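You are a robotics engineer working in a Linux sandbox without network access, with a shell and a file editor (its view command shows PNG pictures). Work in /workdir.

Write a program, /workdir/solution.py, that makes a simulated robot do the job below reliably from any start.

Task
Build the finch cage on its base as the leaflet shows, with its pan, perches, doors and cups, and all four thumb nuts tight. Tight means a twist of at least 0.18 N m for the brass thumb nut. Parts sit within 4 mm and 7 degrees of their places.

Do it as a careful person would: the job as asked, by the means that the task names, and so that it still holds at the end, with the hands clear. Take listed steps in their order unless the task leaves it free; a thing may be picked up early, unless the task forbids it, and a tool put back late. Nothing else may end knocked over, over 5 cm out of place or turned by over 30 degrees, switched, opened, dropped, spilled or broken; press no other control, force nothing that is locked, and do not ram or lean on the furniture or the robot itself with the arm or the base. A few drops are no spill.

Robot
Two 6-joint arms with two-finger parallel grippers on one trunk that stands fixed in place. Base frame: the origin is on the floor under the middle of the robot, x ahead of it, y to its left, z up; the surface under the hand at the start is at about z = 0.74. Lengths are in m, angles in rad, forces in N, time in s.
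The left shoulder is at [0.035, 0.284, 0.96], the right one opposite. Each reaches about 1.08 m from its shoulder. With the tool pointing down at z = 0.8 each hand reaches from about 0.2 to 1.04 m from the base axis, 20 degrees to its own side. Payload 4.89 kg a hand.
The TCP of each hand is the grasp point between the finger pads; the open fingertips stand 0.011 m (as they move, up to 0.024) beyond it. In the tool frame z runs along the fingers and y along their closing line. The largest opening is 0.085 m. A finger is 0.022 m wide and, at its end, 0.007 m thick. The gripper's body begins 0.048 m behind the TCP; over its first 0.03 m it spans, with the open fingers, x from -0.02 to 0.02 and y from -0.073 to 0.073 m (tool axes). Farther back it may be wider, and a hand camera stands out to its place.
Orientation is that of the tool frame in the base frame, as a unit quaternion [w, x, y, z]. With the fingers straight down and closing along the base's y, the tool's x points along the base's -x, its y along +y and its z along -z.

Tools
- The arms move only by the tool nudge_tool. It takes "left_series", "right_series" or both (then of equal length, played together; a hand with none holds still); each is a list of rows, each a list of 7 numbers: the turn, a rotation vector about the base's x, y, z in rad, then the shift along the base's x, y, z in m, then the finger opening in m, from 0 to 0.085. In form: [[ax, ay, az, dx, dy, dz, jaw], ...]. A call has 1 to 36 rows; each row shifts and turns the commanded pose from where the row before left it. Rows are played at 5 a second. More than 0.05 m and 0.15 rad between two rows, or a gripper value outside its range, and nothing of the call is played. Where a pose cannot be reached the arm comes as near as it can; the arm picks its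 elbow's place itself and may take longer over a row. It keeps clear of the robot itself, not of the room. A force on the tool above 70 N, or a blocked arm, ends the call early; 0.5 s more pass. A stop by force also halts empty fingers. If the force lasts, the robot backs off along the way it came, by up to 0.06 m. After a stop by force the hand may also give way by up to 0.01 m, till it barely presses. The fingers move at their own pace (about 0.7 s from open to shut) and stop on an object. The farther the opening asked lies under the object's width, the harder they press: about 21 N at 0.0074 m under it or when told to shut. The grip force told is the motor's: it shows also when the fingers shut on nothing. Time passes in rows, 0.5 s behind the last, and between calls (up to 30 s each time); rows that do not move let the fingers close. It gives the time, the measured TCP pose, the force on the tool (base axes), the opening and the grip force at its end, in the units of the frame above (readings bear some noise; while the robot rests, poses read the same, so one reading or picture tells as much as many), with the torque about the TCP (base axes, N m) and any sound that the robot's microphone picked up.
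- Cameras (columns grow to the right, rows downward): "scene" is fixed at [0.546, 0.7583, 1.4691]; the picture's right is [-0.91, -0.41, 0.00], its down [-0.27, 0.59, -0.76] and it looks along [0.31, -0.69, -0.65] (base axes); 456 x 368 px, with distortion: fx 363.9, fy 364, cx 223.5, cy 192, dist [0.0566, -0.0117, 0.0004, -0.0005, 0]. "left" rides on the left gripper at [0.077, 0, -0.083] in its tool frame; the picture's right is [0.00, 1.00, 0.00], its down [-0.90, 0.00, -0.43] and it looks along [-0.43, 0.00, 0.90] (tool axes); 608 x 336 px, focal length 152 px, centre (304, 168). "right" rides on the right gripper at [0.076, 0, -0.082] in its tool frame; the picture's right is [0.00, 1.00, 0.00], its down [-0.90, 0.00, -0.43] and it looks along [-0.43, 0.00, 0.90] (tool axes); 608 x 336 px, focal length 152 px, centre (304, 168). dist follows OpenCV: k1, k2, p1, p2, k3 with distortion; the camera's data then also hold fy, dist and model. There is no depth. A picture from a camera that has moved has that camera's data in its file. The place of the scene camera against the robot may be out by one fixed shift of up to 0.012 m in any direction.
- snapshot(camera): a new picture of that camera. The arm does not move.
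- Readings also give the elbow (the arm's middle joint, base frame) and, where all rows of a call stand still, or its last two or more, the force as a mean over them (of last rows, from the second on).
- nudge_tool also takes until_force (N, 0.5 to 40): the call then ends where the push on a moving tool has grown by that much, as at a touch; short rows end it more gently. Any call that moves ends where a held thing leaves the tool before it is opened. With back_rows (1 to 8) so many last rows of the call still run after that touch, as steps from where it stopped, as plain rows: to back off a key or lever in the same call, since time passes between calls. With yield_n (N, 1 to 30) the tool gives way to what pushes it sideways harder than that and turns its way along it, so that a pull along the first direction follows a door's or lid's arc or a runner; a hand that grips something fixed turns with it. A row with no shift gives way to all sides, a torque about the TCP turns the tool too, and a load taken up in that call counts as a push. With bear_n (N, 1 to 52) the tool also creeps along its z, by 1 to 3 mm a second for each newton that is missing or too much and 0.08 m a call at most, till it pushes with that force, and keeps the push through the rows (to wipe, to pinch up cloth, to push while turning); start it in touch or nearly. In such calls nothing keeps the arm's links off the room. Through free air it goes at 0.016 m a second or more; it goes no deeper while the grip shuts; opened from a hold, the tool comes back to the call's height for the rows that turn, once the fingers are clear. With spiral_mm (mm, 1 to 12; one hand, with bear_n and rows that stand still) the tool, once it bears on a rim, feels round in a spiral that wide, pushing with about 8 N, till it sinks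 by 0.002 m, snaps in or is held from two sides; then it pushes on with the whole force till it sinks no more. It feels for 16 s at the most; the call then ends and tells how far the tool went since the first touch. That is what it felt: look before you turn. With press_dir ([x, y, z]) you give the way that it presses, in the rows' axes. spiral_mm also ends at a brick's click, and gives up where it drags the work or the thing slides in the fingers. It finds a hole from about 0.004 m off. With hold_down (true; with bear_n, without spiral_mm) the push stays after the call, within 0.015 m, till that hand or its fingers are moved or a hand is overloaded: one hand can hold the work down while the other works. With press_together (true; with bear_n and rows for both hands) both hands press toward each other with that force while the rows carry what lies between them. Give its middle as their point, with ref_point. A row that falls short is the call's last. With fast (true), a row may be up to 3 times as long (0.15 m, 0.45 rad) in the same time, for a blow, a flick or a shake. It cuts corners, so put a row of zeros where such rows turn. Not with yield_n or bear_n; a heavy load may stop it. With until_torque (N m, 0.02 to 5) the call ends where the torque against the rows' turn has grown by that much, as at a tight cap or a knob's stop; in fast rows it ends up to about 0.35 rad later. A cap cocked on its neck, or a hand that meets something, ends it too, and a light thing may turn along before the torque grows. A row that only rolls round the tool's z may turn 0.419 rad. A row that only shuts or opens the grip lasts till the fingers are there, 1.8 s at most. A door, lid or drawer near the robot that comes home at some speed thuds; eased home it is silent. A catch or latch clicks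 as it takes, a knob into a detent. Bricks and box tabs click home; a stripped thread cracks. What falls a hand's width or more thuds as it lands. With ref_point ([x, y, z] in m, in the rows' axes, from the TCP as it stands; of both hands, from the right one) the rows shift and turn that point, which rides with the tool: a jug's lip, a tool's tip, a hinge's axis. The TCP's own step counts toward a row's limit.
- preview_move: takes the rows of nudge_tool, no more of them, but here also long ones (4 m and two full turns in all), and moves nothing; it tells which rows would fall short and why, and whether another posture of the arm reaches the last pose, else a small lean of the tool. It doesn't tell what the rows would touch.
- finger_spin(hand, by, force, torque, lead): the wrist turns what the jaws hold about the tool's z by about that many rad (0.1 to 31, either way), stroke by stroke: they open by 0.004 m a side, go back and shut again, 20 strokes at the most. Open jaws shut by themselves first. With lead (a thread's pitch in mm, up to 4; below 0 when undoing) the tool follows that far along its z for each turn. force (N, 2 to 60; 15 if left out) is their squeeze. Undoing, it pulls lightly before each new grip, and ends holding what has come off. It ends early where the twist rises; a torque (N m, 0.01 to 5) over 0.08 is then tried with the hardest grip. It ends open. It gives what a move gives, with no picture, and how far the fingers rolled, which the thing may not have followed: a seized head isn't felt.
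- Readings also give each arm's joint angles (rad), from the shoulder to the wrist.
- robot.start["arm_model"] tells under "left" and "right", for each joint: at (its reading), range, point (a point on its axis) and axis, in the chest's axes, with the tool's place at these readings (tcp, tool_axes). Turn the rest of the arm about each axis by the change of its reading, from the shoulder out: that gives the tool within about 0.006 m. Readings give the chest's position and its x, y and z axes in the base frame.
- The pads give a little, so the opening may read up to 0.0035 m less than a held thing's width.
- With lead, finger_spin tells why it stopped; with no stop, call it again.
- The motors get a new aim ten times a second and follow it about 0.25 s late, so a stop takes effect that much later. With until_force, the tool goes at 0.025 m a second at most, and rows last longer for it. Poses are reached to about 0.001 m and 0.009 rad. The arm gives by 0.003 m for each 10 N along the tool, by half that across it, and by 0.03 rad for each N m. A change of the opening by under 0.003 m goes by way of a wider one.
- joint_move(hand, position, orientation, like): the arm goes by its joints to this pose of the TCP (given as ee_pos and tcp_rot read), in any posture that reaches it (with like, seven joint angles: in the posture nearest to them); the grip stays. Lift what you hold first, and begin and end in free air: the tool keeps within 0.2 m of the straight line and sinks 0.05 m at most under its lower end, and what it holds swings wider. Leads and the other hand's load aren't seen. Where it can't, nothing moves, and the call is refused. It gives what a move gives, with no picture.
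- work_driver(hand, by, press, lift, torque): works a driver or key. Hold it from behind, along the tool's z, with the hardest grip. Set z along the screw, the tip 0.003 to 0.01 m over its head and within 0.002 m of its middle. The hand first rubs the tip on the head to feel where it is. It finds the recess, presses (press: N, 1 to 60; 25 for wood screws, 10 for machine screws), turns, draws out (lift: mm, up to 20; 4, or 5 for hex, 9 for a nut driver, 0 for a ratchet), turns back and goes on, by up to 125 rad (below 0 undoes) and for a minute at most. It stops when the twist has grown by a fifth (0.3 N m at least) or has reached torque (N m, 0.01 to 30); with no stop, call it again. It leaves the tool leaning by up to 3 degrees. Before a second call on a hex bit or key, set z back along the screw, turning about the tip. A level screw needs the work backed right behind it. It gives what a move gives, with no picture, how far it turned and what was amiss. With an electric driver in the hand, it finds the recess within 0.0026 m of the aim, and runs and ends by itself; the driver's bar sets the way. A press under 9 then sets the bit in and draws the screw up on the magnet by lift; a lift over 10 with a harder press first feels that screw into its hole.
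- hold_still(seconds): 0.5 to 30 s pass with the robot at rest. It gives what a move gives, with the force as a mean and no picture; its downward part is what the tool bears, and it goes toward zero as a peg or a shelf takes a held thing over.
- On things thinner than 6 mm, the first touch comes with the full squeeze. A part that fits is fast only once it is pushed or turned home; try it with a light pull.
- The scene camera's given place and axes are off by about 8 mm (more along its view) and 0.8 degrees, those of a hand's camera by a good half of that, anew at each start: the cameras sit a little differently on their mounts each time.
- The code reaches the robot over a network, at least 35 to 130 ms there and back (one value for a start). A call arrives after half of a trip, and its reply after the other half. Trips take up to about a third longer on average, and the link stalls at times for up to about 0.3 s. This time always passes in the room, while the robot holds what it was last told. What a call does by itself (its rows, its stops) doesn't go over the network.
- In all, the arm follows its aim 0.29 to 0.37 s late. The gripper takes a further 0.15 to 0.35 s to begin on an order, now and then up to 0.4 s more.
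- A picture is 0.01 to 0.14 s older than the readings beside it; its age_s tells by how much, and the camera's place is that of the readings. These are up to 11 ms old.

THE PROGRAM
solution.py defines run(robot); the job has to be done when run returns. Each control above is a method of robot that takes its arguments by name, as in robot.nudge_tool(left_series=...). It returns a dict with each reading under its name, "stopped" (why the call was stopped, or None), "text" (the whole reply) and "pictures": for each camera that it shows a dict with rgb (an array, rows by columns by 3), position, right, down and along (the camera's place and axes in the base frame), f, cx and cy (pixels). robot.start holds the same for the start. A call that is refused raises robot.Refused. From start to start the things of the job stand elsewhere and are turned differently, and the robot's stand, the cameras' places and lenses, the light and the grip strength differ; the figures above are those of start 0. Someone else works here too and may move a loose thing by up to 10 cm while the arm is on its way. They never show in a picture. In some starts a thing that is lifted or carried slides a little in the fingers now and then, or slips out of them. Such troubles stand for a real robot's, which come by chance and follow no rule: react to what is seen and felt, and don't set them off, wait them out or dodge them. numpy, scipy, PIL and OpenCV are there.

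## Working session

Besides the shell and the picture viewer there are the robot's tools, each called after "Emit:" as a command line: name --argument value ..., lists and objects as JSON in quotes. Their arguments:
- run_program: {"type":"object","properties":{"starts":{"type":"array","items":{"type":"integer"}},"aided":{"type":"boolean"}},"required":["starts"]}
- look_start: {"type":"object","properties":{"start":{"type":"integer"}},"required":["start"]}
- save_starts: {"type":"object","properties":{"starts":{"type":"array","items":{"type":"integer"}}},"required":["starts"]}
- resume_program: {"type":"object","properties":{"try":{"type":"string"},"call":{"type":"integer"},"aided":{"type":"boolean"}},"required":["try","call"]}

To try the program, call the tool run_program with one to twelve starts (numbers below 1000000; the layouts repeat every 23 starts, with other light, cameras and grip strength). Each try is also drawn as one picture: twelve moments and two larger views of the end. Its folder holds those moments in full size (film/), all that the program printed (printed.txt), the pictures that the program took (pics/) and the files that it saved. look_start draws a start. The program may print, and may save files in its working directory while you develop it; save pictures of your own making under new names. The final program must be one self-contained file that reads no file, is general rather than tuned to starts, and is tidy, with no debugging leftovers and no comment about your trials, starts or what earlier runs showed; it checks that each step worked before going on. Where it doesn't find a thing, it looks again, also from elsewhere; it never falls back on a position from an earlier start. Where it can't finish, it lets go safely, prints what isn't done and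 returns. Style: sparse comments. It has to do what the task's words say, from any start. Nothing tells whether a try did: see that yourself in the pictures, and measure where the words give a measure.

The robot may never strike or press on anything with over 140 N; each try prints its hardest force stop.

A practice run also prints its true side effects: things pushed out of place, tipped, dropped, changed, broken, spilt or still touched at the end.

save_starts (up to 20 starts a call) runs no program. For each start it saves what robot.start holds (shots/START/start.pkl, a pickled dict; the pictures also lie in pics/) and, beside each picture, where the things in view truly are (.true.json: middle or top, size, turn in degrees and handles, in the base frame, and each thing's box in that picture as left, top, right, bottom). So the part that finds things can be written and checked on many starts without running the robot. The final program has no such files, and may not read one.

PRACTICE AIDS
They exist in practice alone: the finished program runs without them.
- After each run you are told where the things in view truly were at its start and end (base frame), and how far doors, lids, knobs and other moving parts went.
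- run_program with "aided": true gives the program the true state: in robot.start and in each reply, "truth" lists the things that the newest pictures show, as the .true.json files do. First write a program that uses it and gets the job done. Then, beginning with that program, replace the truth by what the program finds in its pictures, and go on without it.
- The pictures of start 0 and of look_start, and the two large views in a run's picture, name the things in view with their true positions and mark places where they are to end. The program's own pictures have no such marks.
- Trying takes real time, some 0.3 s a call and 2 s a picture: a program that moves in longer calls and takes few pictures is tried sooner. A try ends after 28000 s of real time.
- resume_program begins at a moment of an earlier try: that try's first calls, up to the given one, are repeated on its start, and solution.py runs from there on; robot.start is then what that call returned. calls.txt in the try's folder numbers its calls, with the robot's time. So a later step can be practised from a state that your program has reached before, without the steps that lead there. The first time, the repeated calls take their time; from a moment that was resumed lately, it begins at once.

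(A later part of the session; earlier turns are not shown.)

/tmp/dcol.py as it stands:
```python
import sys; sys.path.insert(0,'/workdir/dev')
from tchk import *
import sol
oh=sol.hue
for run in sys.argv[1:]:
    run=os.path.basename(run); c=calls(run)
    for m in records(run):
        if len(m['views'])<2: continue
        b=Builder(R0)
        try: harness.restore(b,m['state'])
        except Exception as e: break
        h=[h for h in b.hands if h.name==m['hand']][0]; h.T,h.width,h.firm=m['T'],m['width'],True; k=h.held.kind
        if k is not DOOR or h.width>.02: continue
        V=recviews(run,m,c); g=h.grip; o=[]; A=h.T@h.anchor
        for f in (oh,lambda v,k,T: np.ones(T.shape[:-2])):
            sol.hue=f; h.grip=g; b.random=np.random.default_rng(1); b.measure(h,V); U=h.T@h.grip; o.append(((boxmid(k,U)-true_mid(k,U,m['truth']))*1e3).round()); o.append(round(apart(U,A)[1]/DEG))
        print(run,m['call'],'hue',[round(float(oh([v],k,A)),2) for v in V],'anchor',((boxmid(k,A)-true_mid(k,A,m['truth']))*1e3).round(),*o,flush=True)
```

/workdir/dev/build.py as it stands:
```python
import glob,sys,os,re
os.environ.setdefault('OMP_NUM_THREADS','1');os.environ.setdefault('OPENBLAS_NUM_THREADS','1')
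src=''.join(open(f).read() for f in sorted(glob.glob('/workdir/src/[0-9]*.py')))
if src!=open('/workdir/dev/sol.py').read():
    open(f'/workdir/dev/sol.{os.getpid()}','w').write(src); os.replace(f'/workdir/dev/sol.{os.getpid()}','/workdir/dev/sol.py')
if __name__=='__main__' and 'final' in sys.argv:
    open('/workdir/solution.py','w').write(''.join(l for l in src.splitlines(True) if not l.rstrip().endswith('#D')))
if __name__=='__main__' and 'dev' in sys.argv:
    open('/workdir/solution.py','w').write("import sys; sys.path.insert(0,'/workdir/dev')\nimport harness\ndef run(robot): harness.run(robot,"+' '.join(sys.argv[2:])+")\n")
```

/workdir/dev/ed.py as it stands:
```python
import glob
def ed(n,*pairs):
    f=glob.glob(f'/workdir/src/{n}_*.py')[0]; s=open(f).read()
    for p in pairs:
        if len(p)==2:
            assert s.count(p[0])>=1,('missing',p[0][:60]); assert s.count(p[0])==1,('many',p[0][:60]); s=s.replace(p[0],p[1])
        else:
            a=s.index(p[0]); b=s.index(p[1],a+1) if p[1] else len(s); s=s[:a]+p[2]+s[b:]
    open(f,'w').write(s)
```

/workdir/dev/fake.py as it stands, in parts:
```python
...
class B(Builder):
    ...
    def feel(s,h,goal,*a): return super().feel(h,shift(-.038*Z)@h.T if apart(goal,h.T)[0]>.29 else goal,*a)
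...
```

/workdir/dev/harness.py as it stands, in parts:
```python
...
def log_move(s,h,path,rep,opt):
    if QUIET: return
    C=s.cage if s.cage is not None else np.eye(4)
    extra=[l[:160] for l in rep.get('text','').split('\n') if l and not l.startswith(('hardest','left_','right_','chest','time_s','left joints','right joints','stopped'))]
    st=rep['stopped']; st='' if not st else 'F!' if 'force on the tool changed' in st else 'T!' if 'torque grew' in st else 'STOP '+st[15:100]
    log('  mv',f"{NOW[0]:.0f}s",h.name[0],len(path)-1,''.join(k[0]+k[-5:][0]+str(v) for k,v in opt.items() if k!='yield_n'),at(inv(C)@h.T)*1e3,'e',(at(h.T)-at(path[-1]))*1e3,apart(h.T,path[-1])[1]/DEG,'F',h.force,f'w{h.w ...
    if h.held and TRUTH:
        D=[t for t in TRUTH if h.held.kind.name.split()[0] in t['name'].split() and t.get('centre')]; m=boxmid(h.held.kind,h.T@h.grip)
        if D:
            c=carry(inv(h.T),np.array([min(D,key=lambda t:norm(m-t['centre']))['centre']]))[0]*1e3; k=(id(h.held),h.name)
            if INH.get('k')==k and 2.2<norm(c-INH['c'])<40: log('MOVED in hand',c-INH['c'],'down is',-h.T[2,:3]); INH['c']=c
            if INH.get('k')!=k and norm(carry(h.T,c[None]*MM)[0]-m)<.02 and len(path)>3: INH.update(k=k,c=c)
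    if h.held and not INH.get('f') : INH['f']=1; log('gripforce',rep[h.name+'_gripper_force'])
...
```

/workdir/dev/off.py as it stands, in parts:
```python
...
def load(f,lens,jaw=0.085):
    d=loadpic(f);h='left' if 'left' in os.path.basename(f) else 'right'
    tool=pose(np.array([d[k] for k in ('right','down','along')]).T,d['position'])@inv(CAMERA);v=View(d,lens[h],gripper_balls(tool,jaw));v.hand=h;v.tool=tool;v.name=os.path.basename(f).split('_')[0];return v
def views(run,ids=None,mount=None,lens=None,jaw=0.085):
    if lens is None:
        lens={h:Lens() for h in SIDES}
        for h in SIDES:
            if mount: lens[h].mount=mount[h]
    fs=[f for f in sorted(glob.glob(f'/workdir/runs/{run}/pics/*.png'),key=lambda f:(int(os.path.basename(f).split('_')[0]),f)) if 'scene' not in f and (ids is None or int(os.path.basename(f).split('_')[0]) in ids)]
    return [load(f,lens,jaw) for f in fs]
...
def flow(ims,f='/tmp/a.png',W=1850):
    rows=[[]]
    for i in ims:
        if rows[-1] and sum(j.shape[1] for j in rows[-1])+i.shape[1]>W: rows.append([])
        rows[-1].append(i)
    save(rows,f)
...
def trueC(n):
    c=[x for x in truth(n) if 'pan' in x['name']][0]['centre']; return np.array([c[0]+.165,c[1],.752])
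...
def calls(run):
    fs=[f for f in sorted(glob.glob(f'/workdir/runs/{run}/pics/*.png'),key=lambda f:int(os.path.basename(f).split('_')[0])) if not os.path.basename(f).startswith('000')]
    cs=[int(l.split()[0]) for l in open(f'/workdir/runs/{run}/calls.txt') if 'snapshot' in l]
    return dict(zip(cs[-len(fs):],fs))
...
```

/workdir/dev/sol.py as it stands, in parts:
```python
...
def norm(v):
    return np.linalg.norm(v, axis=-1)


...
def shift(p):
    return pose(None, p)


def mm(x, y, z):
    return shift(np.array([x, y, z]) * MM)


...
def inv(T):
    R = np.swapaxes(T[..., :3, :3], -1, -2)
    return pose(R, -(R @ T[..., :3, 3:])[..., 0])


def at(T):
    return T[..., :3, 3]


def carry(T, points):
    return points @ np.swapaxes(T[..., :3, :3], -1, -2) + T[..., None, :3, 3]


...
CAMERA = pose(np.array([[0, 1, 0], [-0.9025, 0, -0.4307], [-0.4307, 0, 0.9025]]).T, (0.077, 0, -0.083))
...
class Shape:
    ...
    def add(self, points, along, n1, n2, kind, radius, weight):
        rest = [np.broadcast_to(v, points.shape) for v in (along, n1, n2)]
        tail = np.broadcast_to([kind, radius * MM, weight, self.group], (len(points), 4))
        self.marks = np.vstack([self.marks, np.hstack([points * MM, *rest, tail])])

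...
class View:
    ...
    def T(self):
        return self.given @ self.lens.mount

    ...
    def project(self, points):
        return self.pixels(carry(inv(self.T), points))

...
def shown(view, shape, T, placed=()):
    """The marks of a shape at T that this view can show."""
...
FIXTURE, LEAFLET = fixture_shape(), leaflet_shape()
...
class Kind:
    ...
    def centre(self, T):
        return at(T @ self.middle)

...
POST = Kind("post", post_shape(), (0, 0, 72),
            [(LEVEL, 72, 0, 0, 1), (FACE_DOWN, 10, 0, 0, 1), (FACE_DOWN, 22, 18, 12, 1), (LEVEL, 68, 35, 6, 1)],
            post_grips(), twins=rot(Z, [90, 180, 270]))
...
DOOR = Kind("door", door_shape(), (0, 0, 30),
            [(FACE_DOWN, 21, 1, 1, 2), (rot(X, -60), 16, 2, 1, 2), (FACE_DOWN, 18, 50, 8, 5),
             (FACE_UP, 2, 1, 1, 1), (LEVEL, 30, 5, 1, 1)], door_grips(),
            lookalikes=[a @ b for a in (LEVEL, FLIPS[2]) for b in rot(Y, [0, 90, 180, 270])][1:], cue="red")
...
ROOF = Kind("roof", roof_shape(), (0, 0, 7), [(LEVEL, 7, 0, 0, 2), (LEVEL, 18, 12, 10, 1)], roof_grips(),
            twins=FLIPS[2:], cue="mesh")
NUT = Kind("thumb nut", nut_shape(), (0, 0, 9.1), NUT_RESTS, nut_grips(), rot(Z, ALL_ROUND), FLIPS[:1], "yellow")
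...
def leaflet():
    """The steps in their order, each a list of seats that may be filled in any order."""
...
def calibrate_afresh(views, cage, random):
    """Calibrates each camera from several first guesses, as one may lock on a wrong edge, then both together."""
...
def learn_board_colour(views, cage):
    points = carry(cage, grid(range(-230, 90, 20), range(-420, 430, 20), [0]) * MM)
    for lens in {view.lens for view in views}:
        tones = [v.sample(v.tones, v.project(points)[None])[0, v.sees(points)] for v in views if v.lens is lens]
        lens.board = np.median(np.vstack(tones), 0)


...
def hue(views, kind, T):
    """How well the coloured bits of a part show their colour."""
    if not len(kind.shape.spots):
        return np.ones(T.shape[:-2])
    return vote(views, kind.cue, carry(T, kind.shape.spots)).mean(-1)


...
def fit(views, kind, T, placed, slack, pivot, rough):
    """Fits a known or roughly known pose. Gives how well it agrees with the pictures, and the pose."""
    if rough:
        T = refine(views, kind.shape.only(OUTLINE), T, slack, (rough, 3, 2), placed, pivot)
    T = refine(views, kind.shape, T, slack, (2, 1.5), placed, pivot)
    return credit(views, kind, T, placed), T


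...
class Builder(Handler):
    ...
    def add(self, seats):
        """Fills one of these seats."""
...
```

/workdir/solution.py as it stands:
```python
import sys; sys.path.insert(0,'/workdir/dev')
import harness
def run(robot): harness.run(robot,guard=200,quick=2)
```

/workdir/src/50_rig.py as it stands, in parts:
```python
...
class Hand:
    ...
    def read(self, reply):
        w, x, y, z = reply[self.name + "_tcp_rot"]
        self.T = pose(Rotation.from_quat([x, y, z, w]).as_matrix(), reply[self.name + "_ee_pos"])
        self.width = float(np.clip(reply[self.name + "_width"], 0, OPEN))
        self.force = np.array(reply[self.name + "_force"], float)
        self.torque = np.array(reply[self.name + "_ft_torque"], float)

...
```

```bash
cd /workdir/dev; python3 - <<E
from ed import ed
ed(45,("""    colour = max([hue([view], kind, T) for view in views], default=0)
""","""    colour = max([hue([view], kind, T) for view in views], default=0)
    if kind is DOOR and any(norm(at(view.T @ inv(CAMERA)) - kind.centre(T)) < 0.055 for view in views):
        colour += 0.15  # the fingers hide and shade the knob
"""))
ed(80,("""            self.feel(hand, mouth, 3, 0.005)
            if norm(across @ (at(hand.T) - at(mouth))) > 0.4 * seat.slop:
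""","""            blocked = self.feel(hand, mouth, 3, 0.005)
            astray = norm(across @ (at(hand.T) - at(mouth)))
            if not blocked and astray > 0.4 * seat.slop:
"""),("if k % 5 == 3 or seat.kind.size > 0.06:","if k % 5 == 3 or seat.kind.size > 0.06 or astray > 0.003:"))
E
sed -i "s/'left joints','right joints','stopped'/'left joints','right joints','stopped','head pan'/" harness.py
python3 build.py; timeout 400 python3 /tmp/dcol.py ../runs/027_start{51,61} ../runs/023_start25 ../runs/022_start8; grep -h -A1 "uf3 " ../runs/02[4-7]*/log.txt | grep -A1 "uf3.*F!" | grep -v "^--" | cut -c1-130 | head -60
```

```text
027_start51 334 hue [0.07, 0.34] anchor [-1.  0.  0.] [-1. -0. -0.] 0 [-1. -0. -0.] 0
027_start51 372 hue [0.24, 0.42] anchor [-0. -0.  1.] [-0. -0.  0.] 5 [-0. -0.  0.] 5
027_start61 405 hue [0.18, 0.37] anchor [-1. -0.  0.] [-0.  0. -1.] 3 [-0.  0. -1.] 3
027_start61 424 hue [0.24, 0.94] anchor [-1. -0.  0.] [-0.  0. -1.] 3 [-0.  0. -1.] 3
027_start61 472 hue [0.05, 0.26] anchor [-0. -0.  1.] [-1. -0. -2.] 3 [-1.  0.  1.] 0
023_start25 526 hue [0.17, 0.62] anchor [ 0. -0.  0.] [ 1. -0. -2.] 1 [ 1. -0. -2.] 1
023_start25 558 hue [0.02, 0.83] anchor [-4. -0.  2.] [ 3. -0.  1.] 7 [ 3. -0.  1.] 7
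023_start25 575 hue [0.01, 0.27] anchor [0. 0. 5.] [-0. -0.  4.] 0 [-0. -0.  4.] 0
023_start25 596 hue [0.04, 0.27] anchor [ 1. -0.  4.] [ 0. -0.  5.] 0 [ 0. -0.  5.] 0
022_start8 417 hue [0.13, 0.43] anchor [-1.  1. -1.] [-1.  1. -1.] 0 [-1.  1. -1.] 0
022_start8 450 hue [0.0, 0.27] anchor [ 0. -0.  0.] [-0. -0.  1.] 0 [-0. -0.  1.] 0
436   mv 921s l 2 uf3 [57.8 98.6 215.2] e [1.3 0.3 -0.1] 0.11 F [-2.9 2.8 -0.6] w25.8 F!
437   mv 922s l 3 uf3 [58.7 98.6 215.1] e [-1.8 0.3 -0.2] 0.11 F [-0.8 1.6 0.4] w25.8 F!
438   mv 925s l 10 uo0.21 [62.1 106.0 214.9] e [-0.4 0.0 -0.2] 0.24 F [-2.0 -0.5 -1.4] w25.8 
477   mv 1028s l 60 uf3 [-185.5 2.6 24.8] e [0.1 0.4 263.0] 0.00 F [0.4 0.6 1.3] w25.6 F!
478   mv 1029s l 1  [-185.5 2.6 24.7] e [0.0 0.0 -0.1] 0.00 F [0.3 -0.4 0.1] w36.5 
500   mv 1072s r 2 uf3 [59.7 -104.9 216.0] e [1.8 -0.2 0.0] 0.00 F [0.3 -0.3 -0.6] w25.2 F!
501   mv 1073s r 3 uf3 [59.8 -104.8 216.0] e [-2.1 -0.1 0.0] 0.11 F [-0.4 0.0 0.6] w25.2 F!
502   mv 1075s r 9 uo0.21 [58.9 -96.6 216.0] e [0.1 -0.1 0.0] 0.23 F [1.3 -3.1 -2.6] w25.2 
531   mv 1133s l 2 uf3 [-68.2 100.2 215.4] e [1.7 0.0 0.0] 0.00 F [-1.0 0.6 0.6] w25.6 F!
532   mv 1134s l 3 uf3 [-67.8 100.3 215.4] e [-1.9 0.1 0.0] 0.11 F [0.2 -0.6 0.4] w25.6 F!
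533   mv 1137s l 11 uo0.21 [-65.4 102.6 215.4] e [-0.6 -0.2 0.0] 0.16 F [-1.6 -1.2 -0.1] w25.6 
575   mv 1237s r 2 uf3 [-68.4 -102.8 215.2] e [1.8 0.0 0.0] 0.00 F [-0.3 1.8 0.0] w25.2 F!
576   mv 1238s r 3 uf3 [-68.4 -102.8 215.2] e [-2.2 0.0 0.0] 0.00 F [-0.2 -0.6 0.4] w25.2 F!
577   mv 1241s r 11 uo0.21 [-68.5 -97.1 215.0] e [-0.6 -0.4 -0.2] 0.13 F [-3.0 -1.4 0.4] w25.2 
164   mv 277s l 60 uf3 [-133.6 147.2 49.6] e [-0.4 0.0 263.4] 0.51 F [-0.4 -0.3 0.0] w19.9 F!
164 MOVED in hand [-2.1 0.8 -2.2] down is [0.5 -0.0 0.8]
639   mv 1349s r 1 uf3 [-100.7 -47.5 158.9] e [-0.3 0.1 0.2] 0.22 F [0.2 -1.3 -0.7] w13.8 F!
640   mv 1352s r 16 uf2.5 [-101.3 -47.0 147.0] e [-0.9 0.6 8.3] 0.73 F [-0.8 1.2 1.0] w13.8 F!
676   mv 1398s r 1 uf3 [-100.4 -45.6 159.4] e [-1.1 1.7 0.9] 0.30 F [-0.1 0.1 0.0] w13.8 F!
677   mv 1399s r 1  [-100.6 -47.0 158.8] e [-1.3 0.3 0.3] 0.27 F [-2.6 0.5 -0.4] w13.8 
680   mv 1402s r 1 uf3 [-100.7 -46.3 160.6] e [-1.4 -1.2 2.1] 0.30 F [-0.2 0.7 -0.5] w13.8 F!
681   mv 1403s r 1  [-100.2 -45.6 159.4] e [-0.9 -0.5 0.9] 0.38 F [-3.5 -1.6 2.0] w13.8 
696   mv 1427s r 60 uf3 [-232.2 30.0 37.7] e [0.4 0.0 264.2] 0.17 F [0.4 -0.8 0.4] w13.8 F!
697   mv 1428s r 1  [-232.3 30.1 37.7] e [-0.1 0.1 0.0] 0.17 F [-0.2 0.2 0.1] w24.8 
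800   mv 1663s l 2 uf3 [55.4 100.2 214.1] e [1.5 0.4 0.0] 0.00 F [0.4 -0.8 1.0] w25.5 F!
801   mv 1664s l 3 uf3 [56.3 100.3 214.1] e [-1.6 0.5 0.0] 0.00 F [0.0 -0.3 0.2] w25.5 F!
802   mv 1667s l 9 uo0.21 [62.4 108.6 214.1] e [-0.2 0.2 0.0] 0.36 F [-3.4 2.4 -1.2] w25.5 
831   mv 1723s r 2 uf3 [59.2 -105.7 216.1] e [1.9 0.0 0.0] 0.20 F [0.0 1.0 -0.6] w25.6 F!
832   mv 1724s r 3 uf3 [59.3 -105.7 216.1] e [-2.0 0.0 0.0] 0.15 F [-1.0 0.0 -0.2] w25.6 F!
833   mv 1727s r 10 uo0.21 [58.3 -95.2 215.8] e [-0.1 0.2 -0.3] 0.16 F [2.3 4.2 -1.2] w25.2 
861   mv 1781s r 2 uf3 [-67.2 -101.5 215.7] e [2.0 0.0 0.0] 0.00 F [0.8 -0.5 0.7] w25.9 F!
862   mv 1782s r 2 uf3 [-67.1 -101.5 215.7] e [-1.9 0.0 0.0] 0.00 F [-0.2 -0.1 0.0] w25.9 F!
863   mv 1785s r 11 uo0.21 [-67.1 -97.6 215.4] e [-0.5 0.4 -0.3] 0.23 F [0.3 1.2 -0.3] w25.9 
892   mv 1853s l 2 uf3 [-69.1 100.4 216.2] e [1.8 0.0 0.0] 0.00 F [0.1 0.6 -0.1] w25.9 F!
893   mv 1854s l 3 uf3 [-69.0 100.5 216.2] e [-2.1 0.1 0.0] 0.21 F [-0.1 -1.7 -0.4] w25.9 F!
894   mv 1857s l 11 uo0.21 [-64.8 104.5 216.1] e [-0.2 0.4 -0.1] 0.22 F [-3.1 2.6 -1.8] w25.9 
943   mv 1973s r 5 uf3 [0.1 -146.9 166.9] e [0.3 -15.1 7.4] 2.08 F [-0.1 2.5 -8.1] w43.0 F!
944   mv 1974s r 1  [-0.2 -134.2 161.2] e [-0.1 -2.4 1.7] 0.19 F [-0.7 -4.1 -3.6] w43.0 
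947   mv 1977s r 2 uf3 [-0.2 -134.5 163.2] e [2.4 -2.7 3.7] 0.39 F [-1.0 0.0 -5.9] w43.0 F!
948   mv 1978s r 1  [-2.3 -133.5 160.8] e [0.3 -1.7 1.3] 0.14 F [-0.7 -2.9 -4.4] w43.0 
951   mv 1981s r 1 uf3 [-0.6 -134.8 162.5] e [-0.5 -0.5 3.0] 0.23 F [0.4 -0.8 -6.4] w43.0 F!
952   mv 1983s r 16 uf2.5 [-1.2 -135.8 159.9] e [-1.1 -1.5 17.4] 0.23 F [-0.2 -1.3 -5.1] w43.0 F!
954   mv 1985s r 1 uf3 [-1.1 -135.3 162.3] e [-1.0 -3.5 2.8] 0.23 F [0.5 -0.2 -6.1] w43.0 F!
955   mv 1986s r 1  [-0.3 -133.9 160.9] e [-0.2 -2.1 1.4] 0.25 F [-1.0 -3.0 -4.8] w43.0 
960   mv 1990s r 2 uf3 [0.1 -133.5 163.7] e [-0.0 -3.6 5.8] 1.48 F [-1.2 -1.9 -4.6] w43.0 F!
961   mv 1991s r 1  [-0.4 -133.1 159.5] e [-0.5 -3.2 1.6] 0.32 F [-1.5 -5.2 -3.7] w43.0 
964   mv 1994s r 2 uf3 [1.0 -133.2 162.2] e [-1.6 -0.8 4.3] 0.33 F [0.6 -1.5 -5.4] w43.0 F!
965   mv 1995s r 1  [2.2 -134.5 158.5] e [-0.4 -2.1 0.6] 0.23 F [-1.1 -5.2 -4.4] w43.0 
971   mv 2001s r 2 uf3 [-1.7 -135.6 160.9] e [0.7 -5.7 3.0] 0.31 F [0.3 0.3 -6.3] w43.0 F!
972   mv 2002s r 1  [-2.2 -132.4 160.7] e [0.2 -2.5 2.8] 0.24 F [-1.6 -5.8 -4.1] w43.0 
975   mv 2005s r 2 uf3 [1.9 -135.9 159.5] e [-0.7 -1.0 1.6] 0.49 F [-0.8 -1.0 -4.9] w43.0 F!
976   mv 2006s r 1  [2.6 -136.1 159.0] e [-0.0 -1.2 1.1] 0.16 F [-1.5 -2.2 -4.4] w43.0 
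981   mv 2010s r 2 uf3 [2.8 -136.3 161.3] e [0.8 -6.8 1.7] 2.20 F [0.3 0.3 -7.2] w43.0 F!
982   mv 2011s r 1  [1.7 -132.1 162.5] e [-0.3 -2.6 2.9] 0.29 F [-2.8 -4.4 -2.9] w43.0 
985   mv 2014s r 2 uf3 [-0.9 -132.5 163.4] e [4.5 -0.5 3.8] 0.36 F [-0.1 -0.7 -6.4] w43.0 F!
986   mv 2015s r 1  [-4.7 -133.4 160.2] e [0.7 -1.4 0.6] 0.68 F [1.6 -2.2 -4.6] w43.0 
992   mv 2022s r 3 uf3 [-0.3 -138.1 162.5] e [0.2 -11.1 2.9] 0.31 F [-0.4 -1.0 -6.1] w43.0 F!
993   mv 2023s r 1  [-0.0 -131.1 163.3] e [0.5 -4.1 3.7] 0.25 F [-2.7 -8.1 -0.9] w43.0 
996   mv 2026s r 2 uf3 [1.3 -131.9 164.8] e [-3.3 0.1 5.2] 0.26 F [0.8 -2.3 -4.4] w43.0 F!
997   mv 2027s r 1  [3.7 -134.0 160.2] e [-0.9 -2.0 0.6] 0.25 F [-2.6 -3.8 -3.4] w43.0 
```

```bash
cd /workdir
mkdir -p finals; python3 dev/build.py final; wc solution.py; python3 -m pyflakes solution.py 2>&1 | head; awk 'length>125' solution.py | wc -l; grep -n "#" solution.py | cut -c1-150; python3 - <<E
import ast,re,collections
s=open('solution.py').read(); t=ast.parse(s)
words=collections.Counter(re.findall(r'\w+',s))
names=set()
for n in ast.walk(t):
    if isinstance(n,(ast.FunctionDef,ast.ClassDef)): names.add(n.name)
    if isinstance(n,ast.Name) and isinstance(n.ctx,ast.Store): names.add(n.id)
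    if isinstance(n,ast.Attribute) and isinstance(n.ctx,ast.Store): names.add(n.attr)
print([n for n in names if words[n]<2])
loads={n.attr for n in ast.walk(t) if isinstance(n,ast.Attribute) and isinstance(n.ctx,ast.Load)}
print({n.attr for n in ast.walk(t) if isinstance(n,ast.Attribute) and isinstance(n.ctx,ast.Store)}-loads)
for f in ast.walk(t):
    if isinstance(f,ast.FunctionDef):
        st={n.id for n in ast.walk(f) if isinstance(n,ast.Name) and isinstance(n.ctx,ast.Store)}|{a.arg for a in f.args.args}; ld={n.id for n in ast.walk(f) if isinstance(n,ast.Name) and isinstance(n.ctx,ast.Load)}
        if st-ld-{'_','self'}: print(f.name,st-ld)
E
sed -n 1,25p solution.py; sed -n 1,125p src/50_rig.py
```

```text
  2170  13811 106645 solution.py
python3.13: No module named pyflakes
0
22:# ---------------------------------------------------------------- poses
124:# ---------------------------------------------------------------- the robot's body
209:# ---------------------------------------------------------------- shapes
212:MESH, CLEAR, OPAQUE, BLANKING = -1, 0, 1, 99  # a box hides points up to this share of the way to them
220:        self.marks = np.zeros((0, 16))  # point, direction, two face normals, kind, radius, weight, group
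221:        self.boxes = np.zeros((0, 7))  # middle, half sizes, what it hides
222:        self.spots = np.zeros((0, 3))  # points that show the part's colour
354:# ---------------------------------------------------------------- seeing
474:                    value = np.maximum(value, 0.3 * (self.rgb[..., 1] > 245))  # brass may glare white
648:# ---------------------------------------------------------------- the kit
649:# The cage's frame lies on the work board under the middle of the base, x towards the leaflet.
857:# ---------------------------------------------------------------- ways to hold the parts
859:PAD = 11  # half the side of the square at a pad's tip
963:        self.play = np.r_[1, 1, 1, np.minimum(0.06 / levers, 3)]  # mm and degrees that move it about a mm
1048:        self.misses = []  # tool poses at which taking it failed
1093:# ---------------------------------------------------------------- finding
1197:        colour += 0.15  # the fingers hide and shade the knob
1308:# ---------------------------------------------------------------- moving
1327:        self.held = self.hold = None  # the part and the grip with which it was taken
1329:        self.grip = self.anchor = None  # its pose in the tool frame: as last seen, and as taken
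1462:        self.unseen = [(np.array([[1, 0, 0.7, 0.45, 0.9, 0.2, 0]]), np.eye(4))]  # where unfound things may stand
1560:# ---------------------------------------------------------------- looking around
1563:# The left camera's places in the cage's frame, with the tool's lean, heading and roll.
1699:            if kind in (BACK, FRONT):  # a bracket can tip over between the pads
1706:                sight = unit(at(pivot) - at(hand.T @ CAMERA))  # the hand's own camera cannot judge the distance
1736:# ---------------------------------------------------------------- handling
1832:        for passes, count in ((1, 8), (2, 3), (0, 0)):  # last resort: lay it down better
1938:# ---------------------------------------------------------------- building
1941:TWISTS = (0.3, 0.21)  # N m: what a nut is tightened to, and what will do if the pads slip before that
2005:            seat.felt = False  # it has slipped here, perhaps into its place
2091:            if kind is POST:  # it could stand beside its rod
[]
{'torque'}
"""Builds the finch cage in the leaflet's order: pan, posts, back and front, ends,
perches, doors, roof, thumb nuts, cups.

Poses are 4x4 matrices in metres; the parts' shapes are written in millimetres.
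"""
import functools
import itertools

import cv2
import numpy as np
from scipy.sparse.csgraph import dijkstra
from scipy.spatial.distance import cdist
from scipy.spatial.transform import Rotation

MM = 0.001
DEG = np.pi / 180
MM_DEG = np.repeat([MM, DEG], 3)
X, Y, Z = np.eye(3)
SIDES = {"left": 1, "right": -1}


# ---------------------------------------------------------------- poses

def unit(v):
    v = np.asarray(v, float)


# ---------------------------------------------------------------- moving

OPEN, AJAR = 0.085, 0.06
ROW_STEP, ROW_SWING = 0.046, 0.14
MARGIN = 0.018
REST = shift((0.62, 0.38, 1.06)) @ leaning(15)
TRUNK = np.array([[0, 0, 0.9, 0.18, 0.22, 0.9, 0]])


class Trouble(Exception):
    pass


class Hand:
    def __init__(self, name):
        self.name, self.side = name, SIDES[name]
        self.rest = mirrored(REST, self.side)
        self.jaw, self.lens = OPEN, Lens()
        self.other = None
        self.held = self.hold = None  # the part and the grip with which it was taken
        self.firm = False
        self.grip = self.anchor = None  # its pose in the tool frame: as last seen, and as taken

    def read(self, reply):
        w, x, y, z = reply[self.name + "_tcp_rot"]
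        self.T = pose(Rotation.from_quat([x, y, z, w]).as_matrix(), reply[self.name + "_ee_pos"])
        self.width = float(np.clip(reply[self.name + "_width"], 0, OPEN))
        self.force = np.array(reply[self.name + "_force"], float)
        self.torque = np.array(reply[self.name + "_ft_torque"], float)

    def body(self, T, jaws):
        return np.concatenate([gripper_balls(T, jaws), arm_balls(self.side, T)], -2)

    def balls(self, T, jaw=None):
        """The arm, the gripper and its load at these poses."""
        body = self.body(T, self.width if jaw is None else jaw)
        return np.concatenate([body, moved_balls(T @ self.grip, self.held.kind.balls)], -2) if self.held else body

    def strain(self, T, reserve=1):
        """How near the arm is to its limits at these poses; infinite beyond them."""
        q, spare, joints = solve_arm(self.side, T)
        to_limit = np.minimum(q - JOINT_LOW, JOINT_HIGH - q).min(-1)
        forearm = ARM_MIX[:7] @ joints
        tool = carry(T, np.array([[0, 0, 0], [0, 0, -0.09], [0.06, 0, -0.09], [0, 0, -0.18]]))
        folded = norm(forearm[..., None, :] - tool[..., None, :, :]).min((-1, -2)) < 0.11 + 0.01 * reserve
        cost = 0.004 / np.maximum(spare, 0.004) + 0.04 / (np.maximum(to_limit, 0) + 0.04)
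        return np.where((spare > 0.001 + 0.006 * reserve) & (to_limit > 0.025 * reserve) & ~folded, cost, np.inf)

    def effort(self, stages, world, reserve=1):
        """The cost of passing through stages of (poses, openings); infinite where the hand does not fit."""
        cost, room = self.strain(stages[0][0], reserve), np.full(stages[0][0].shape[:-2], 0.03)
        for poses, _ in stages[1:]:
            live = np.isfinite(cost)
            cost[live] = np.maximum(cost[live], self.strain(poses[live], reserve))
        for poses, jaws in stages:
            live = np.isfinite(cost) & (room > 0)
            if live.any():
                balls = self.body(poses[live], np.broadcast_to(jaws, live.shape)[live])
                room[live] = np.minimum(room[live], spare_room(world.gaps(balls), reserve))
        return np.where(room > 0, cost + 0.004 / np.maximum(room, 0.001), np.inf)


def paced(path):
    """Picks rows from a finely divided path, starting and ending gently."""
    dist, angle = apart(path[:-1], path[1:])
    progress = np.r_[0, np.cumsum(np.maximum(dist / ROW_STEP, angle / ROW_SWING))]
    n = int(np.ceil(progress[-1] + 1))
    speed = np.minimum(1, 0.5 + np.minimum(np.arange(n), np.arange(n)[::-1]))
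    rows = []
    for i in np.interp(np.cumsum(speed) / speed.sum() * progress[-1], progress, np.arange(len(path))):
        k = min(int(i), len(path) - 2)
        A, B = path[k], path[k + 1]
        rows.append(pose((turn((i - k) * rotvec(B @ inv(A))) @ A)[:3, :3], at(A) + (i - k) * (at(B) - at(A))))
    return np.array(rows)


def route(hand, goal, jaw, world, random, margin=MARGIN):
    """Rows that take the hand to the goal through free air, or None."""
    ends = np.array([hand.T, goal])

    def leg(A, B):
        a, b = solve_arm(hand.side, np.array([A, B]))[0]
        count = 3 + int(abs(a - b) @ (0.9, 0.9, 0.6, 0.4, 0.4, 0.15) / 0.025)
        return np.array([A, *tool_pose(hand.side, np.linspace(a, b, count)[1:-1]), B])

    near_ends = hand.balls(ends, jaw)
    at_ends = world.gaps(near_ends, margin)

    def clear(poses):
        balls = hand.balls(poses, jaw)
        moved = norm(balls[:, None, :, :3] - near_ends[:, :, :3])
        least = np.minimum(0.7 * at_ends, at_ends - 0.001).min(1)[:, None]
        needed = np.minimum((least + 0.16 * moved).min(1), margin)
        return np.isfinite(hand.strain(poses, 0)) & (world.gaps(balls, margin) >= needed).all(1)

    direct = leg(*ends)
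    if clear(direct[1:]).all():
        return paced(direct)
    anchors = direct[[0, len(direct) // 2, -1]]
    stops = [shift(up * Z) @ backed(anchors, back) for up, back in grid((0, 0.04, 0.1, 0.18), (0, 0.04, 0.1))[1:]]
    strays = shift(random.uniform((-0.2, -0.12, 0), (0.03, 0.12, 0.22), (12, 1, 3))) @ anchors
    stops = np.concatenate([*stops, *strays, [hand.rest, shift(0.1 * Z) @ hand.rest]])
    stops = np.concatenate([ends, stops[clear(stops)]])
    joints = solve_arm(hand.side, stops)[0]
    cost = cdist(at(stops), at(stops)) + 0.15 * cdist(joints, joints) + 0.03
    legs = {}
    for _ in range(400):
        after = dijkstra(cost, indices=1, return_predecessors=True)[1]
        if after[0] < 0:
            break
        chain = [0]
        while chain[-1] != 1:
            chain.append(after[chain[-1]])
        for a, b in itertools.pairwise(chain):
            if (a, b) not in legs:
                legs[a, b] = leg(stops[a], stops[b])
                if not clear(legs[a, b][1:]).all():
                    cost[a, b] = cost[b, a] = np.inf
                    break
        else:
            return np.concatenate([paced(legs[pair]) for pair in itertools.pairwise(chain)])
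    return route(hand, goal, jaw, world, random, MARGIN / 2) if margin == MARGIN else None
```

```bash
cd /workdir; sed -i 's/self.torque = np.array(reply\[self.name + "_ft_torque"\], float)$/&  #D/' src/50_rig.py; python3 dev/build.py final; grep -n "torque" solution.py | cut -c1-120; cp solution.py finals/v1.py; python3 -c "
import solution,time; print('ok')"; grep -nE "log\(|show\(|checkpoint|open\(" solution.py
```

```text
2075:                if not self.play(hand, self.sweep(hand, seat, start[None], True)[1:12], until_torque=TWISTS[-1]):
2126:                snug = self.play(hand, raised(sweep, -sink)[:0:-3][::-1], fast=True, until_torque=TWISTS[-1])
2140:        for torque in TWISTS:
2143:            stopped = self.play(hand, about(stud, rot(Z, -np.arange(2, 41, 2))) @ hand.T, until_torque=torque)
ok
395:        self.tones = np.log(evenly_sharp(self.rgb.astype(np.float32)) + 40) @ TONES.T
```

Emit:
run_program --starts '[98,122,152,178]'

```text
start 98: the program ran to its end; ended at 1926 s after 892 calls; force stops 0; side effects: none; picture: runs/028_start98/film.png
truly, at the start (base frame, m): zinc sand pan middle [0.745, -0.05, 0.763], turned -90.0 degrees; grooved post middle [0.915, 0.175, 0.824], turned -90.0 degrees; grooved post middle [0.915, -0.275, 0.824], turned -90.0 degrees; grooved post middle [0.915, 0.237, 0.824], turned -90.0 degrees; grooved post middle [0.915, -0.337, 0.824], turned -90.0 degrees; cage front middle [1.003, 0.283, 0.821], turned -90.0 degrees; cage back middle [1.071, 0.283, 0.821], turned 90.0 degrees; ringed cage end middle [0.806, 0.219, 0.772], turned -139.0 degrees; yellow seed cup middle [0.938, 0.312, 0.771], turned -139.0 degrees; sliding mesh door middle [0.863, 0.227, 0.763], turned 92.0 degrees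; wooden perch middle [0.754, -0.315, 0.769], turned 0.0 degrees; ringed cage end middle [0.766, -0.493, 0.76], turned -33.0 degrees; blue water cup middle [0.701, -0.322, 0.771], turned -63.0 degrees; sliding mesh door middle [0.675, 0.204, 0.763], turned -28.0 degrees; wooden perch middle [0.819, -0.315, 0.769], turned 0.0 degrees; cage roof middle [1.068, -0.473, 0.776], turned -70.0 degrees
truly, at the end (base frame, m): zinc sand pan middle [0.877, -0.048, 0.769], turned -90.0 degrees; grooved post middle [0.975, 0.051, 0.854], turned 0.0 degrees; grooved post middle [0.975, -0.15, 0.854], turned -89.0 degrees; grooved post middle [0.845, 0.05, 0.854], turned -90.0 degrees; grooved post middle [0.845, -0.151, 0.854], turned -94.0 degrees; cage front middle [0.847, -0.049, 0.855], turned -90.0 degrees; cage back middle [0.969, -0.048, 0.855], turned 90.0 degrees; ringed cage end middle [0.91, 0.075, 0.855], turned -180.0 degrees; yellow seed cup middle [0.91, 0.078, 0.86], turned 116.0 degrees; sliding mesh door middle [0.831, -0.004, 0.821], turned -90.0 degrees; wooden perch middle [0.907, -0.004, 0.883], turned 91.0 degrees; ringed cage end middle [0.911, -0.174, 0.855], turned 0.0 degrees; blue water cup middle [0.91, -0.177, 0.86], turned 77.0 degrees; sliding mesh door middle [0.832, -0.094, 0.821], turned -90.0 degrees; wooden perch middle [0.908, -0.093, 0.883], turned -90.0 degrees; cage roof middle [0.909, -0.051, 0.95], turned -90.0 degrees
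Trying again: the fingers did not get hold of the door.
Trying again: the thumb nut slipped out of the fingers.
Trying again: the thumb nut slipped out of the fingers.
Trying again: the front left thumb nut would not go in.
Trying again: the yellow cup slipped out of the fingers.
The cage is built and its nuts are tight.

start 122: the program ran to its end; ended at 1565 s after 730 calls; force stops 0; side effects: none; picture: runs/028_start122/film.png
truly, at the start (base frame, m): zinc sand pan middle [0.695, -0.05, 0.763], turned -90.0 degrees; grooved post middle [0.865, 0.175, 0.824], turned -90.0 degrees; grooved post middle [0.865, -0.275, 0.824], turned -90.0 degrees; grooved post middle [0.865, 0.237, 0.824], turned -90.0 degrees; grooved post middle [0.865, -0.337, 0.824], turned -90.0 degrees; cage front middle [0.953, 0.283, 0.821], turned -90.0 degrees; cage back middle [1.021, 0.283, 0.821], turned 90.0 degrees; ringed cage end middle [0.706, 0.351, 0.773], turned -179.0 degrees; yellow seed cup middle [0.829, 0.437, 0.759], turned 37.0 degrees; sliding mesh door middle [0.825, 0.275, 0.763], turned -154.0 degrees; wooden perch middle [0.704, -0.315, 0.769], turned 0.0 degrees; ringed cage end middle [0.716, -0.53, 0.758], turned -133.0 degrees; blue water cup middle [0.874, -0.462, 0.771], turned -62.0 degrees; sliding mesh door middle [0.74, 0.168, 0.763], turned 2.0 degrees; wooden perch middle [0.769, -0.315, 0.769], turned 0.0 degrees; cage roof middle [1.039, -0.463, 0.776], turned 62.0 degrees
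truly, at the end (base frame, m): zinc sand pan middle [0.828, -0.05, 0.769], turned -90.0 degrees; grooved post middle [0.925, 0.051, 0.854], turned 2.0 degrees; grooved post middle [0.926, -0.149, 0.854], turned 0.0 degrees; grooved post middle [0.795, 0.05, 0.854], turned -90.0 degrees; grooved post middle [0.796, -0.149, 0.854], turned -90.0 degrees; cage front middle [0.796, -0.049, 0.855], turned -90.0 degrees; cage back middle [0.919, -0.049, 0.855], turned 90.0 degrees; ringed cage end middle [0.86, 0.074, 0.855], turned -180.0 degrees; yellow seed cup middle [0.859, 0.077, 0.86], turned -105.0 degrees; sliding mesh door middle [0.781, -0.093, 0.822], turned -90.0 degrees; wooden perch middle [0.857, -0.005, 0.883], turned 91.0 degrees; ringed cage end middle [0.86, -0.173, 0.855], turned 0.0 degrees; blue water cup middle [0.859, -0.176, 0.86], turned 27.0 degrees; sliding mesh door middle [0.781, -0.003, 0.822], turned -90.0 degrees; wooden perch middle [0.858, -0.093, 0.883], turned -90.0 degrees; cage roof middle [0.86, -0.05, 0.95], turned 90.0 degrees
Trying again: the back hangs askew in the fingers.
Trying again: the fingers did not get hold of the door.
The cage is built and its nuts are tight.

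start 152: the program ran to its end; ended at 1489 s after 706 calls; force stops 0; side effects: none; picture: runs/028_start152/film.png
truly, at the start (base frame, m): zinc sand pan middle [0.695, 0.1, 0.763], turned -90.0 degrees; grooved post middle [0.865, 0.325, 0.824], turned -90.0 degrees; grooved post middle [0.865, -0.125, 0.824], turned -90.0 degrees; grooved post middle [0.865, 0.387, 0.824], turned -90.0 degrees; grooved post middle [0.865, -0.187, 0.824], turned -90.0 degrees; cage front middle [0.953, 0.433, 0.821], turned -90.0 degrees; cage back middle [1.021, 0.433, 0.821], turned 90.0 degrees; ringed cage end middle [0.696, 0.483, 0.77], turned -66.0 degrees; yellow seed cup middle [1.089, 0.387, 0.771], turned 6.0 degrees; sliding mesh door middle [0.624, 0.359, 0.763], turned -45.0 degrees; wooden perch middle [0.704, -0.165, 0.769], turned 0.0 degrees; ringed cage end middle [0.742, -0.388, 0.758], turned -158.0 degrees; blue water cup middle [0.874, -0.361, 0.759], turned -64.0 degrees; sliding mesh door middle [0.692, 0.303, 0.763], turned 29.0 degrees; wooden perch middle [0.769, -0.165, 0.769], turned 0.0 degrees; cage roof middle [1.013, -0.308, 0.776], turned -93.0 degrees
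truly, at the end (base frame, m): zinc sand pan middle [0.828, 0.101, 0.769], turned -90.0 degrees; grooved post middle [0.926, 0.201, 0.854], turned -180.0 degrees; grooved post middle [0.925, 0.0, 0.854], turned 0.0 degrees; grooved post middle [0.796, 0.2, 0.854], turned -90.0 degrees; grooved post middle [0.795, 0.0, 0.854], turned -90.0 degrees; cage front middle [0.796, 0.101, 0.855], turned -90.0 degrees; cage back middle [0.919, 0.102, 0.855], turned 90.0 degrees; ringed cage end middle [0.862, 0.224, 0.855], turned -180.0 degrees; yellow seed cup middle [0.86, 0.228, 0.86], turned -59.0 degrees; sliding mesh door middle [0.781, 0.056, 0.822], turned -90.0 degrees; wooden perch middle [0.858, 0.147, 0.883], turned -90.0 degrees; ringed cage end middle [0.86, -0.023, 0.855], turned 0.0 degrees; blue water cup middle [0.86, -0.027, 0.86], turned 12.0 degrees; sliding mesh door middle [0.781, 0.146, 0.822], turned -90.0 degrees; wooden perch middle [0.858, 0.057, 0.883], turned -90.0 degrees; cage roof middle [0.86, 0.1, 0.95], turned -90.0 degrees
The cage is built and its nuts are tight.

start 178: the program ran to its end; ended at 1534 s after 701 calls; force stops 0; side effects: none; picture: runs/028_start178/film.png
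truly, at the start (base frame, m): zinc sand pan middle [0.695, 0.05, 0.763], turned -90.0 degrees; grooved post middle [0.865, 0.275, 0.824], turned -90.0 degrees; grooved post middle [0.865, -0.175, 0.824], turned -90.0 degrees; grooved post middle [0.865, 0.337, 0.824], turned -90.0 degrees; grooved post middle [0.865, -0.237, 0.824], turned -90.0 degrees; cage front middle [0.954, 0.383, 0.821], turned -90.0 degrees; cage back middle [1.021, 0.383, 0.821], turned 90.0 degrees; ringed cage end middle [0.66, 0.366, 0.77], turned -177.0 degrees; yellow seed cup middle [1.099, 0.387, 0.771], turned -173.0 degrees; sliding mesh door middle [0.704, 0.481, 0.763], turned 175.0 degrees; wooden perch middle [0.704, -0.215, 0.769], turned 0.0 degrees; ringed cage end middle [0.859, -0.418, 0.781], turned 3.0 degrees; blue water cup middle [0.859, -0.427, 0.759], turned 63.0 degrees; sliding mesh door middle [0.755, 0.22, 0.763], turned 49.0 degrees; wooden perch middle [0.769, -0.215, 0.769], turned 0.0 degrees; cage roof middle [1.041, -0.339, 0.776], turned 99.0 degrees
truly, at the end (base frame, m): zinc sand pan middle [0.828, 0.05, 0.769], turned -90.0 degrees; grooved post middle [0.925, 0.15, 0.854], turned -180.0 degrees; grooved post middle [0.926, -0.051, 0.854], turned 1.0 degrees; grooved post middle [0.795, 0.15, 0.854], turned -90.0 degrees; grooved post middle [0.796, -0.051, 0.854], turned -90.0 degrees; cage front middle [0.796, 0.049, 0.855], turned -90.0 degrees; cage back middle [0.918, 0.051, 0.855], turned 90.0 degrees; ringed cage end middle [0.861, 0.173, 0.855], turned -180.0 degrees; yellow seed cup middle [0.86, 0.176, 0.86], turned 103.0 degrees; sliding mesh door middle [0.781, 0.004, 0.822], turned -90.0 degrees; wooden perch middle [0.857,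 0.094, 0.883], turned 91.0 degrees; ringed cage end middle [0.862, -0.074, 0.855], turned 0.0 degrees; blue water cup middle [0.861, -0.077, 0.86], turned 146.0 degrees; sliding mesh door middle [0.781, 0.093, 0.822], turned -90.0 degrees; wooden perch middle [0.857, 0.005, 0.883], turned -89.0 degrees; cage roof middle [0.86, 0.049, 0.95], turned 90.0 degrees
The cage is built and its nuts are tight.
```

```bash
cd /workdir; ls runs/028_start98 runs/028_start98/film; cat runs/028_start98/printed.txt
```

```text
runs/028_start98:
calls.txt
film
film.png
pics
printed.txt
solution.py

runs/028_start98/film:
00_0s.png
01_46s.png
02_110s.png
03_185s.png
04_298s.png
05_463s.png
06_646s.png
07_890s.png
08_1104s.png
09_1365s.png
10_1596s.png
11_1926s.png
Trying again: the fingers did not get hold of the door.
Trying again: the thumb nut slipped out of the fingers.
Trying again: the thumb nut slipped out of the fingers.
Trying again: the front left thumb nut would not go in.
Trying again: the yellow cup slipped out of the fingers.
The cage is built and its nuts are tight.
```

View /workdir/runs/028_start98/film.png

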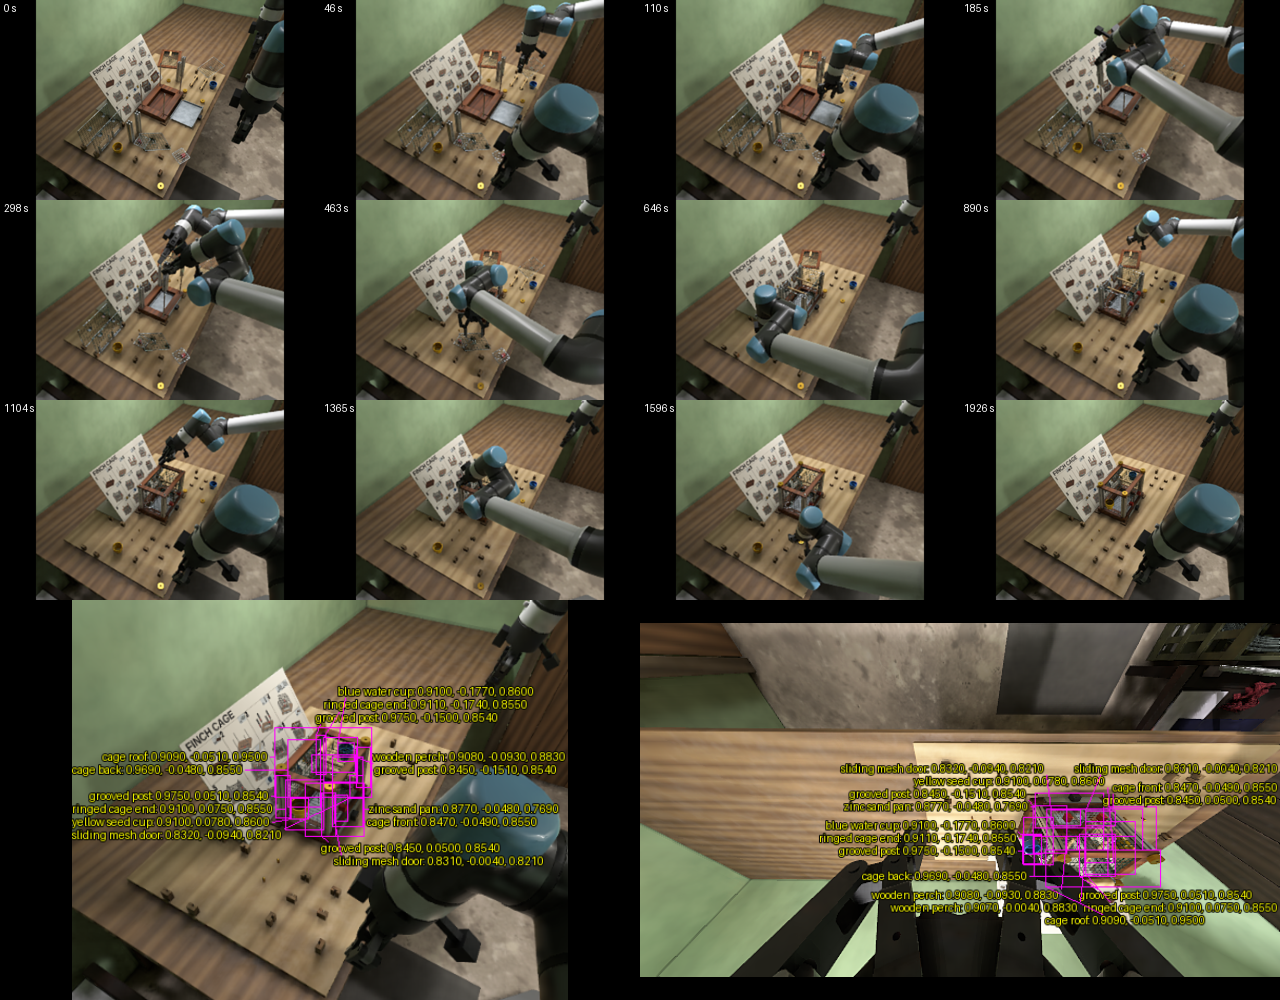

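```bash
cd /workdir/dev; cat > nutchk.py <<E
# python3 nutchk.py RUN.. : nut offsets from their seated places, measured in the last pictures of a try
from off import *
ims=[]
for run in sys.argv[1:]:
    ids=sorted({int(os.path.basename(f).split('_')[0]) for f in glob.glob(f'/workdir/runs/{run}/pics/*.png')})
    V=views(run,ids=ids[1:26]); L={v.hand:v.lens for v in V}; r=np.random.default_rng(0)
    C=calibrate_afresh(V,shift(trueC(int(run.split('start')[1]))),r); learn_board_colour(V,C)
    W=views(run,ids=ids[-16:],lens=L,jaw=.05); seats=sum(leaflet(),[]); row=[]; out=[]
    for s in seats:
        if s.kind is not NUT: continue
        P=[(FIXTURE.boxes,C)]+[(t.kind.shape.boxes,C@t.T) for t in seats if t is not s and t.kind in (ROOF,POST,NUT)]; T=C@s.T
        U=sorted([v for v in W if len(shown(v,NUT.shape,T,P))>.3*len(NUT.shape.marks) and hue([v],NUT,T)>.3],key=lambda v:norm(at(v.T)-at(T)))[:4]
        sc,F=max((fit(U,NUT,T@mm(0,0,z),P,np.array([.5,.5,2,.1,.1,.1]),shift(at(T)),3) for z in (0,3,6)),key=lambda f:f[0])
        out.append('%s %.2f%s'%(s.name[:-10],sc,((at(F)-at(T))*1e3).round(1).tolist()))
        v=U[0]; u=v.project(NUT.centre(T)[None])[0]; h=int(v.f*.035/carry(inv(v.T),at(T)[None])[0,2])
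        im=cv2.resize(cv2.getRectSubPix(v.rgb[...,::-1].copy(),(2*h,2*h),tuple(u)),(220,220),interpolation=cv2.INTER_CUBIC)[::-1,::-1].copy(); cv2.putText(im,run.split('_')[1][5:]+' '+s.name[:-10],(3,14),0,.5,(0,255,0),1); ims.append(im)
    print(run,*out,sep=' | ',flush=True)
flow(ims,W=1800)
E
python3 nutchk.py 028_start{98,122,152,178}
```

```text
Traceback (most recent call last):
  File "/workdir/dev/nutchk.py", line 15, in <module>
    v=U[0]; u=v.project(NUT.centre(T)[None])[0]; h=int(v.f*.035/carry(inv(v.T),at(T)[None])[0,2])
      ~^^^
IndexError: list index out of range
```

View /tmp/a.png

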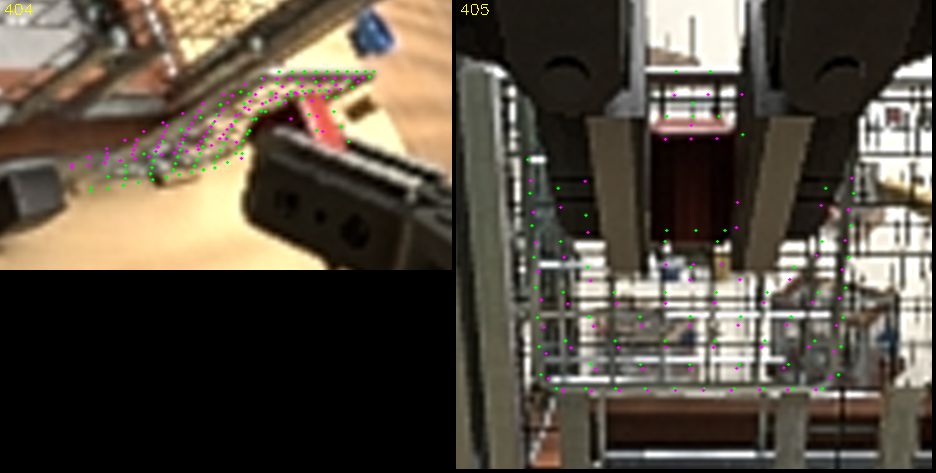

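```bash
cd /workdir/dev; python3 - <<E
s=open('nutchk.py').read()
s=s.replace("W=views(run,ids=ids[-16:],lens=L,jaw=.05);","c=calls(run); K=sorted(c); after=[i for i in range(1,len(K)) if K[i]-K[i-1]>45]; gaps=[K[i]-K[i-1] for i in after];")
s=s.replace("        U=sorted(","        i=min(after,key=lambda i:min(norm(at(load(c[k],L).tool)-at(T)) for k in K[i:i+2])); W=[load(c[k],L,.04) for k in sorted({*K[-14:],*[K[j+d] for j in after if j>=i for d in (0,1)]}) if k>=K[i]]\n        U=sorted(")
s=s.replace(">.3*len(NUT.shape.marks) and hue([v],NUT,T)>.3",">.15*len(NUT.shape.marks) and hue([v],NUT,T)>.2").replace("print(run,","print(run,gaps,")
open('nutchk.py','w').write(s)
E
python3 nutchk.py 028_start{98,122,152,178}
```

```text
028_start98 | [74, 92] | rear left 0.65[0.7, -0.3, -0.5] | rear right 0.65[-0.3, 0.3, -1.3] | front left 0.83[0.1, -0.4, -1.7] | front right 0.69[0.4, 0.4, -0.6]
028_start122 | [67, 58] | rear left 0.65[-0.2, 0.6, -0.6] | rear right 0.76[-0.5, 0.3, -0.7] | front left 0.59[-0.2, 0.2, -3.1] | front right 0.80[-0.4, 0.4, -0.4]
028_start152 | [58, 76] | rear left 0.75[0.7, 0.7, -0.4] | rear right 0.68[0.1, -0.4, -0.7] | front left 0.89[-0.0, 0.2, -1.0] | front right 0.68[-0.3, 0.4, -1.1]
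028_start178 | [58, 67] | rear left 0.74[1.1, -0.1, -0.1] | rear right 0.71[-0.2, -0.1, -0.3] | front left 0.67[0.1, -0.6, -0.8] | front right 0.71[-0.0, -0.1, -0.5]
```

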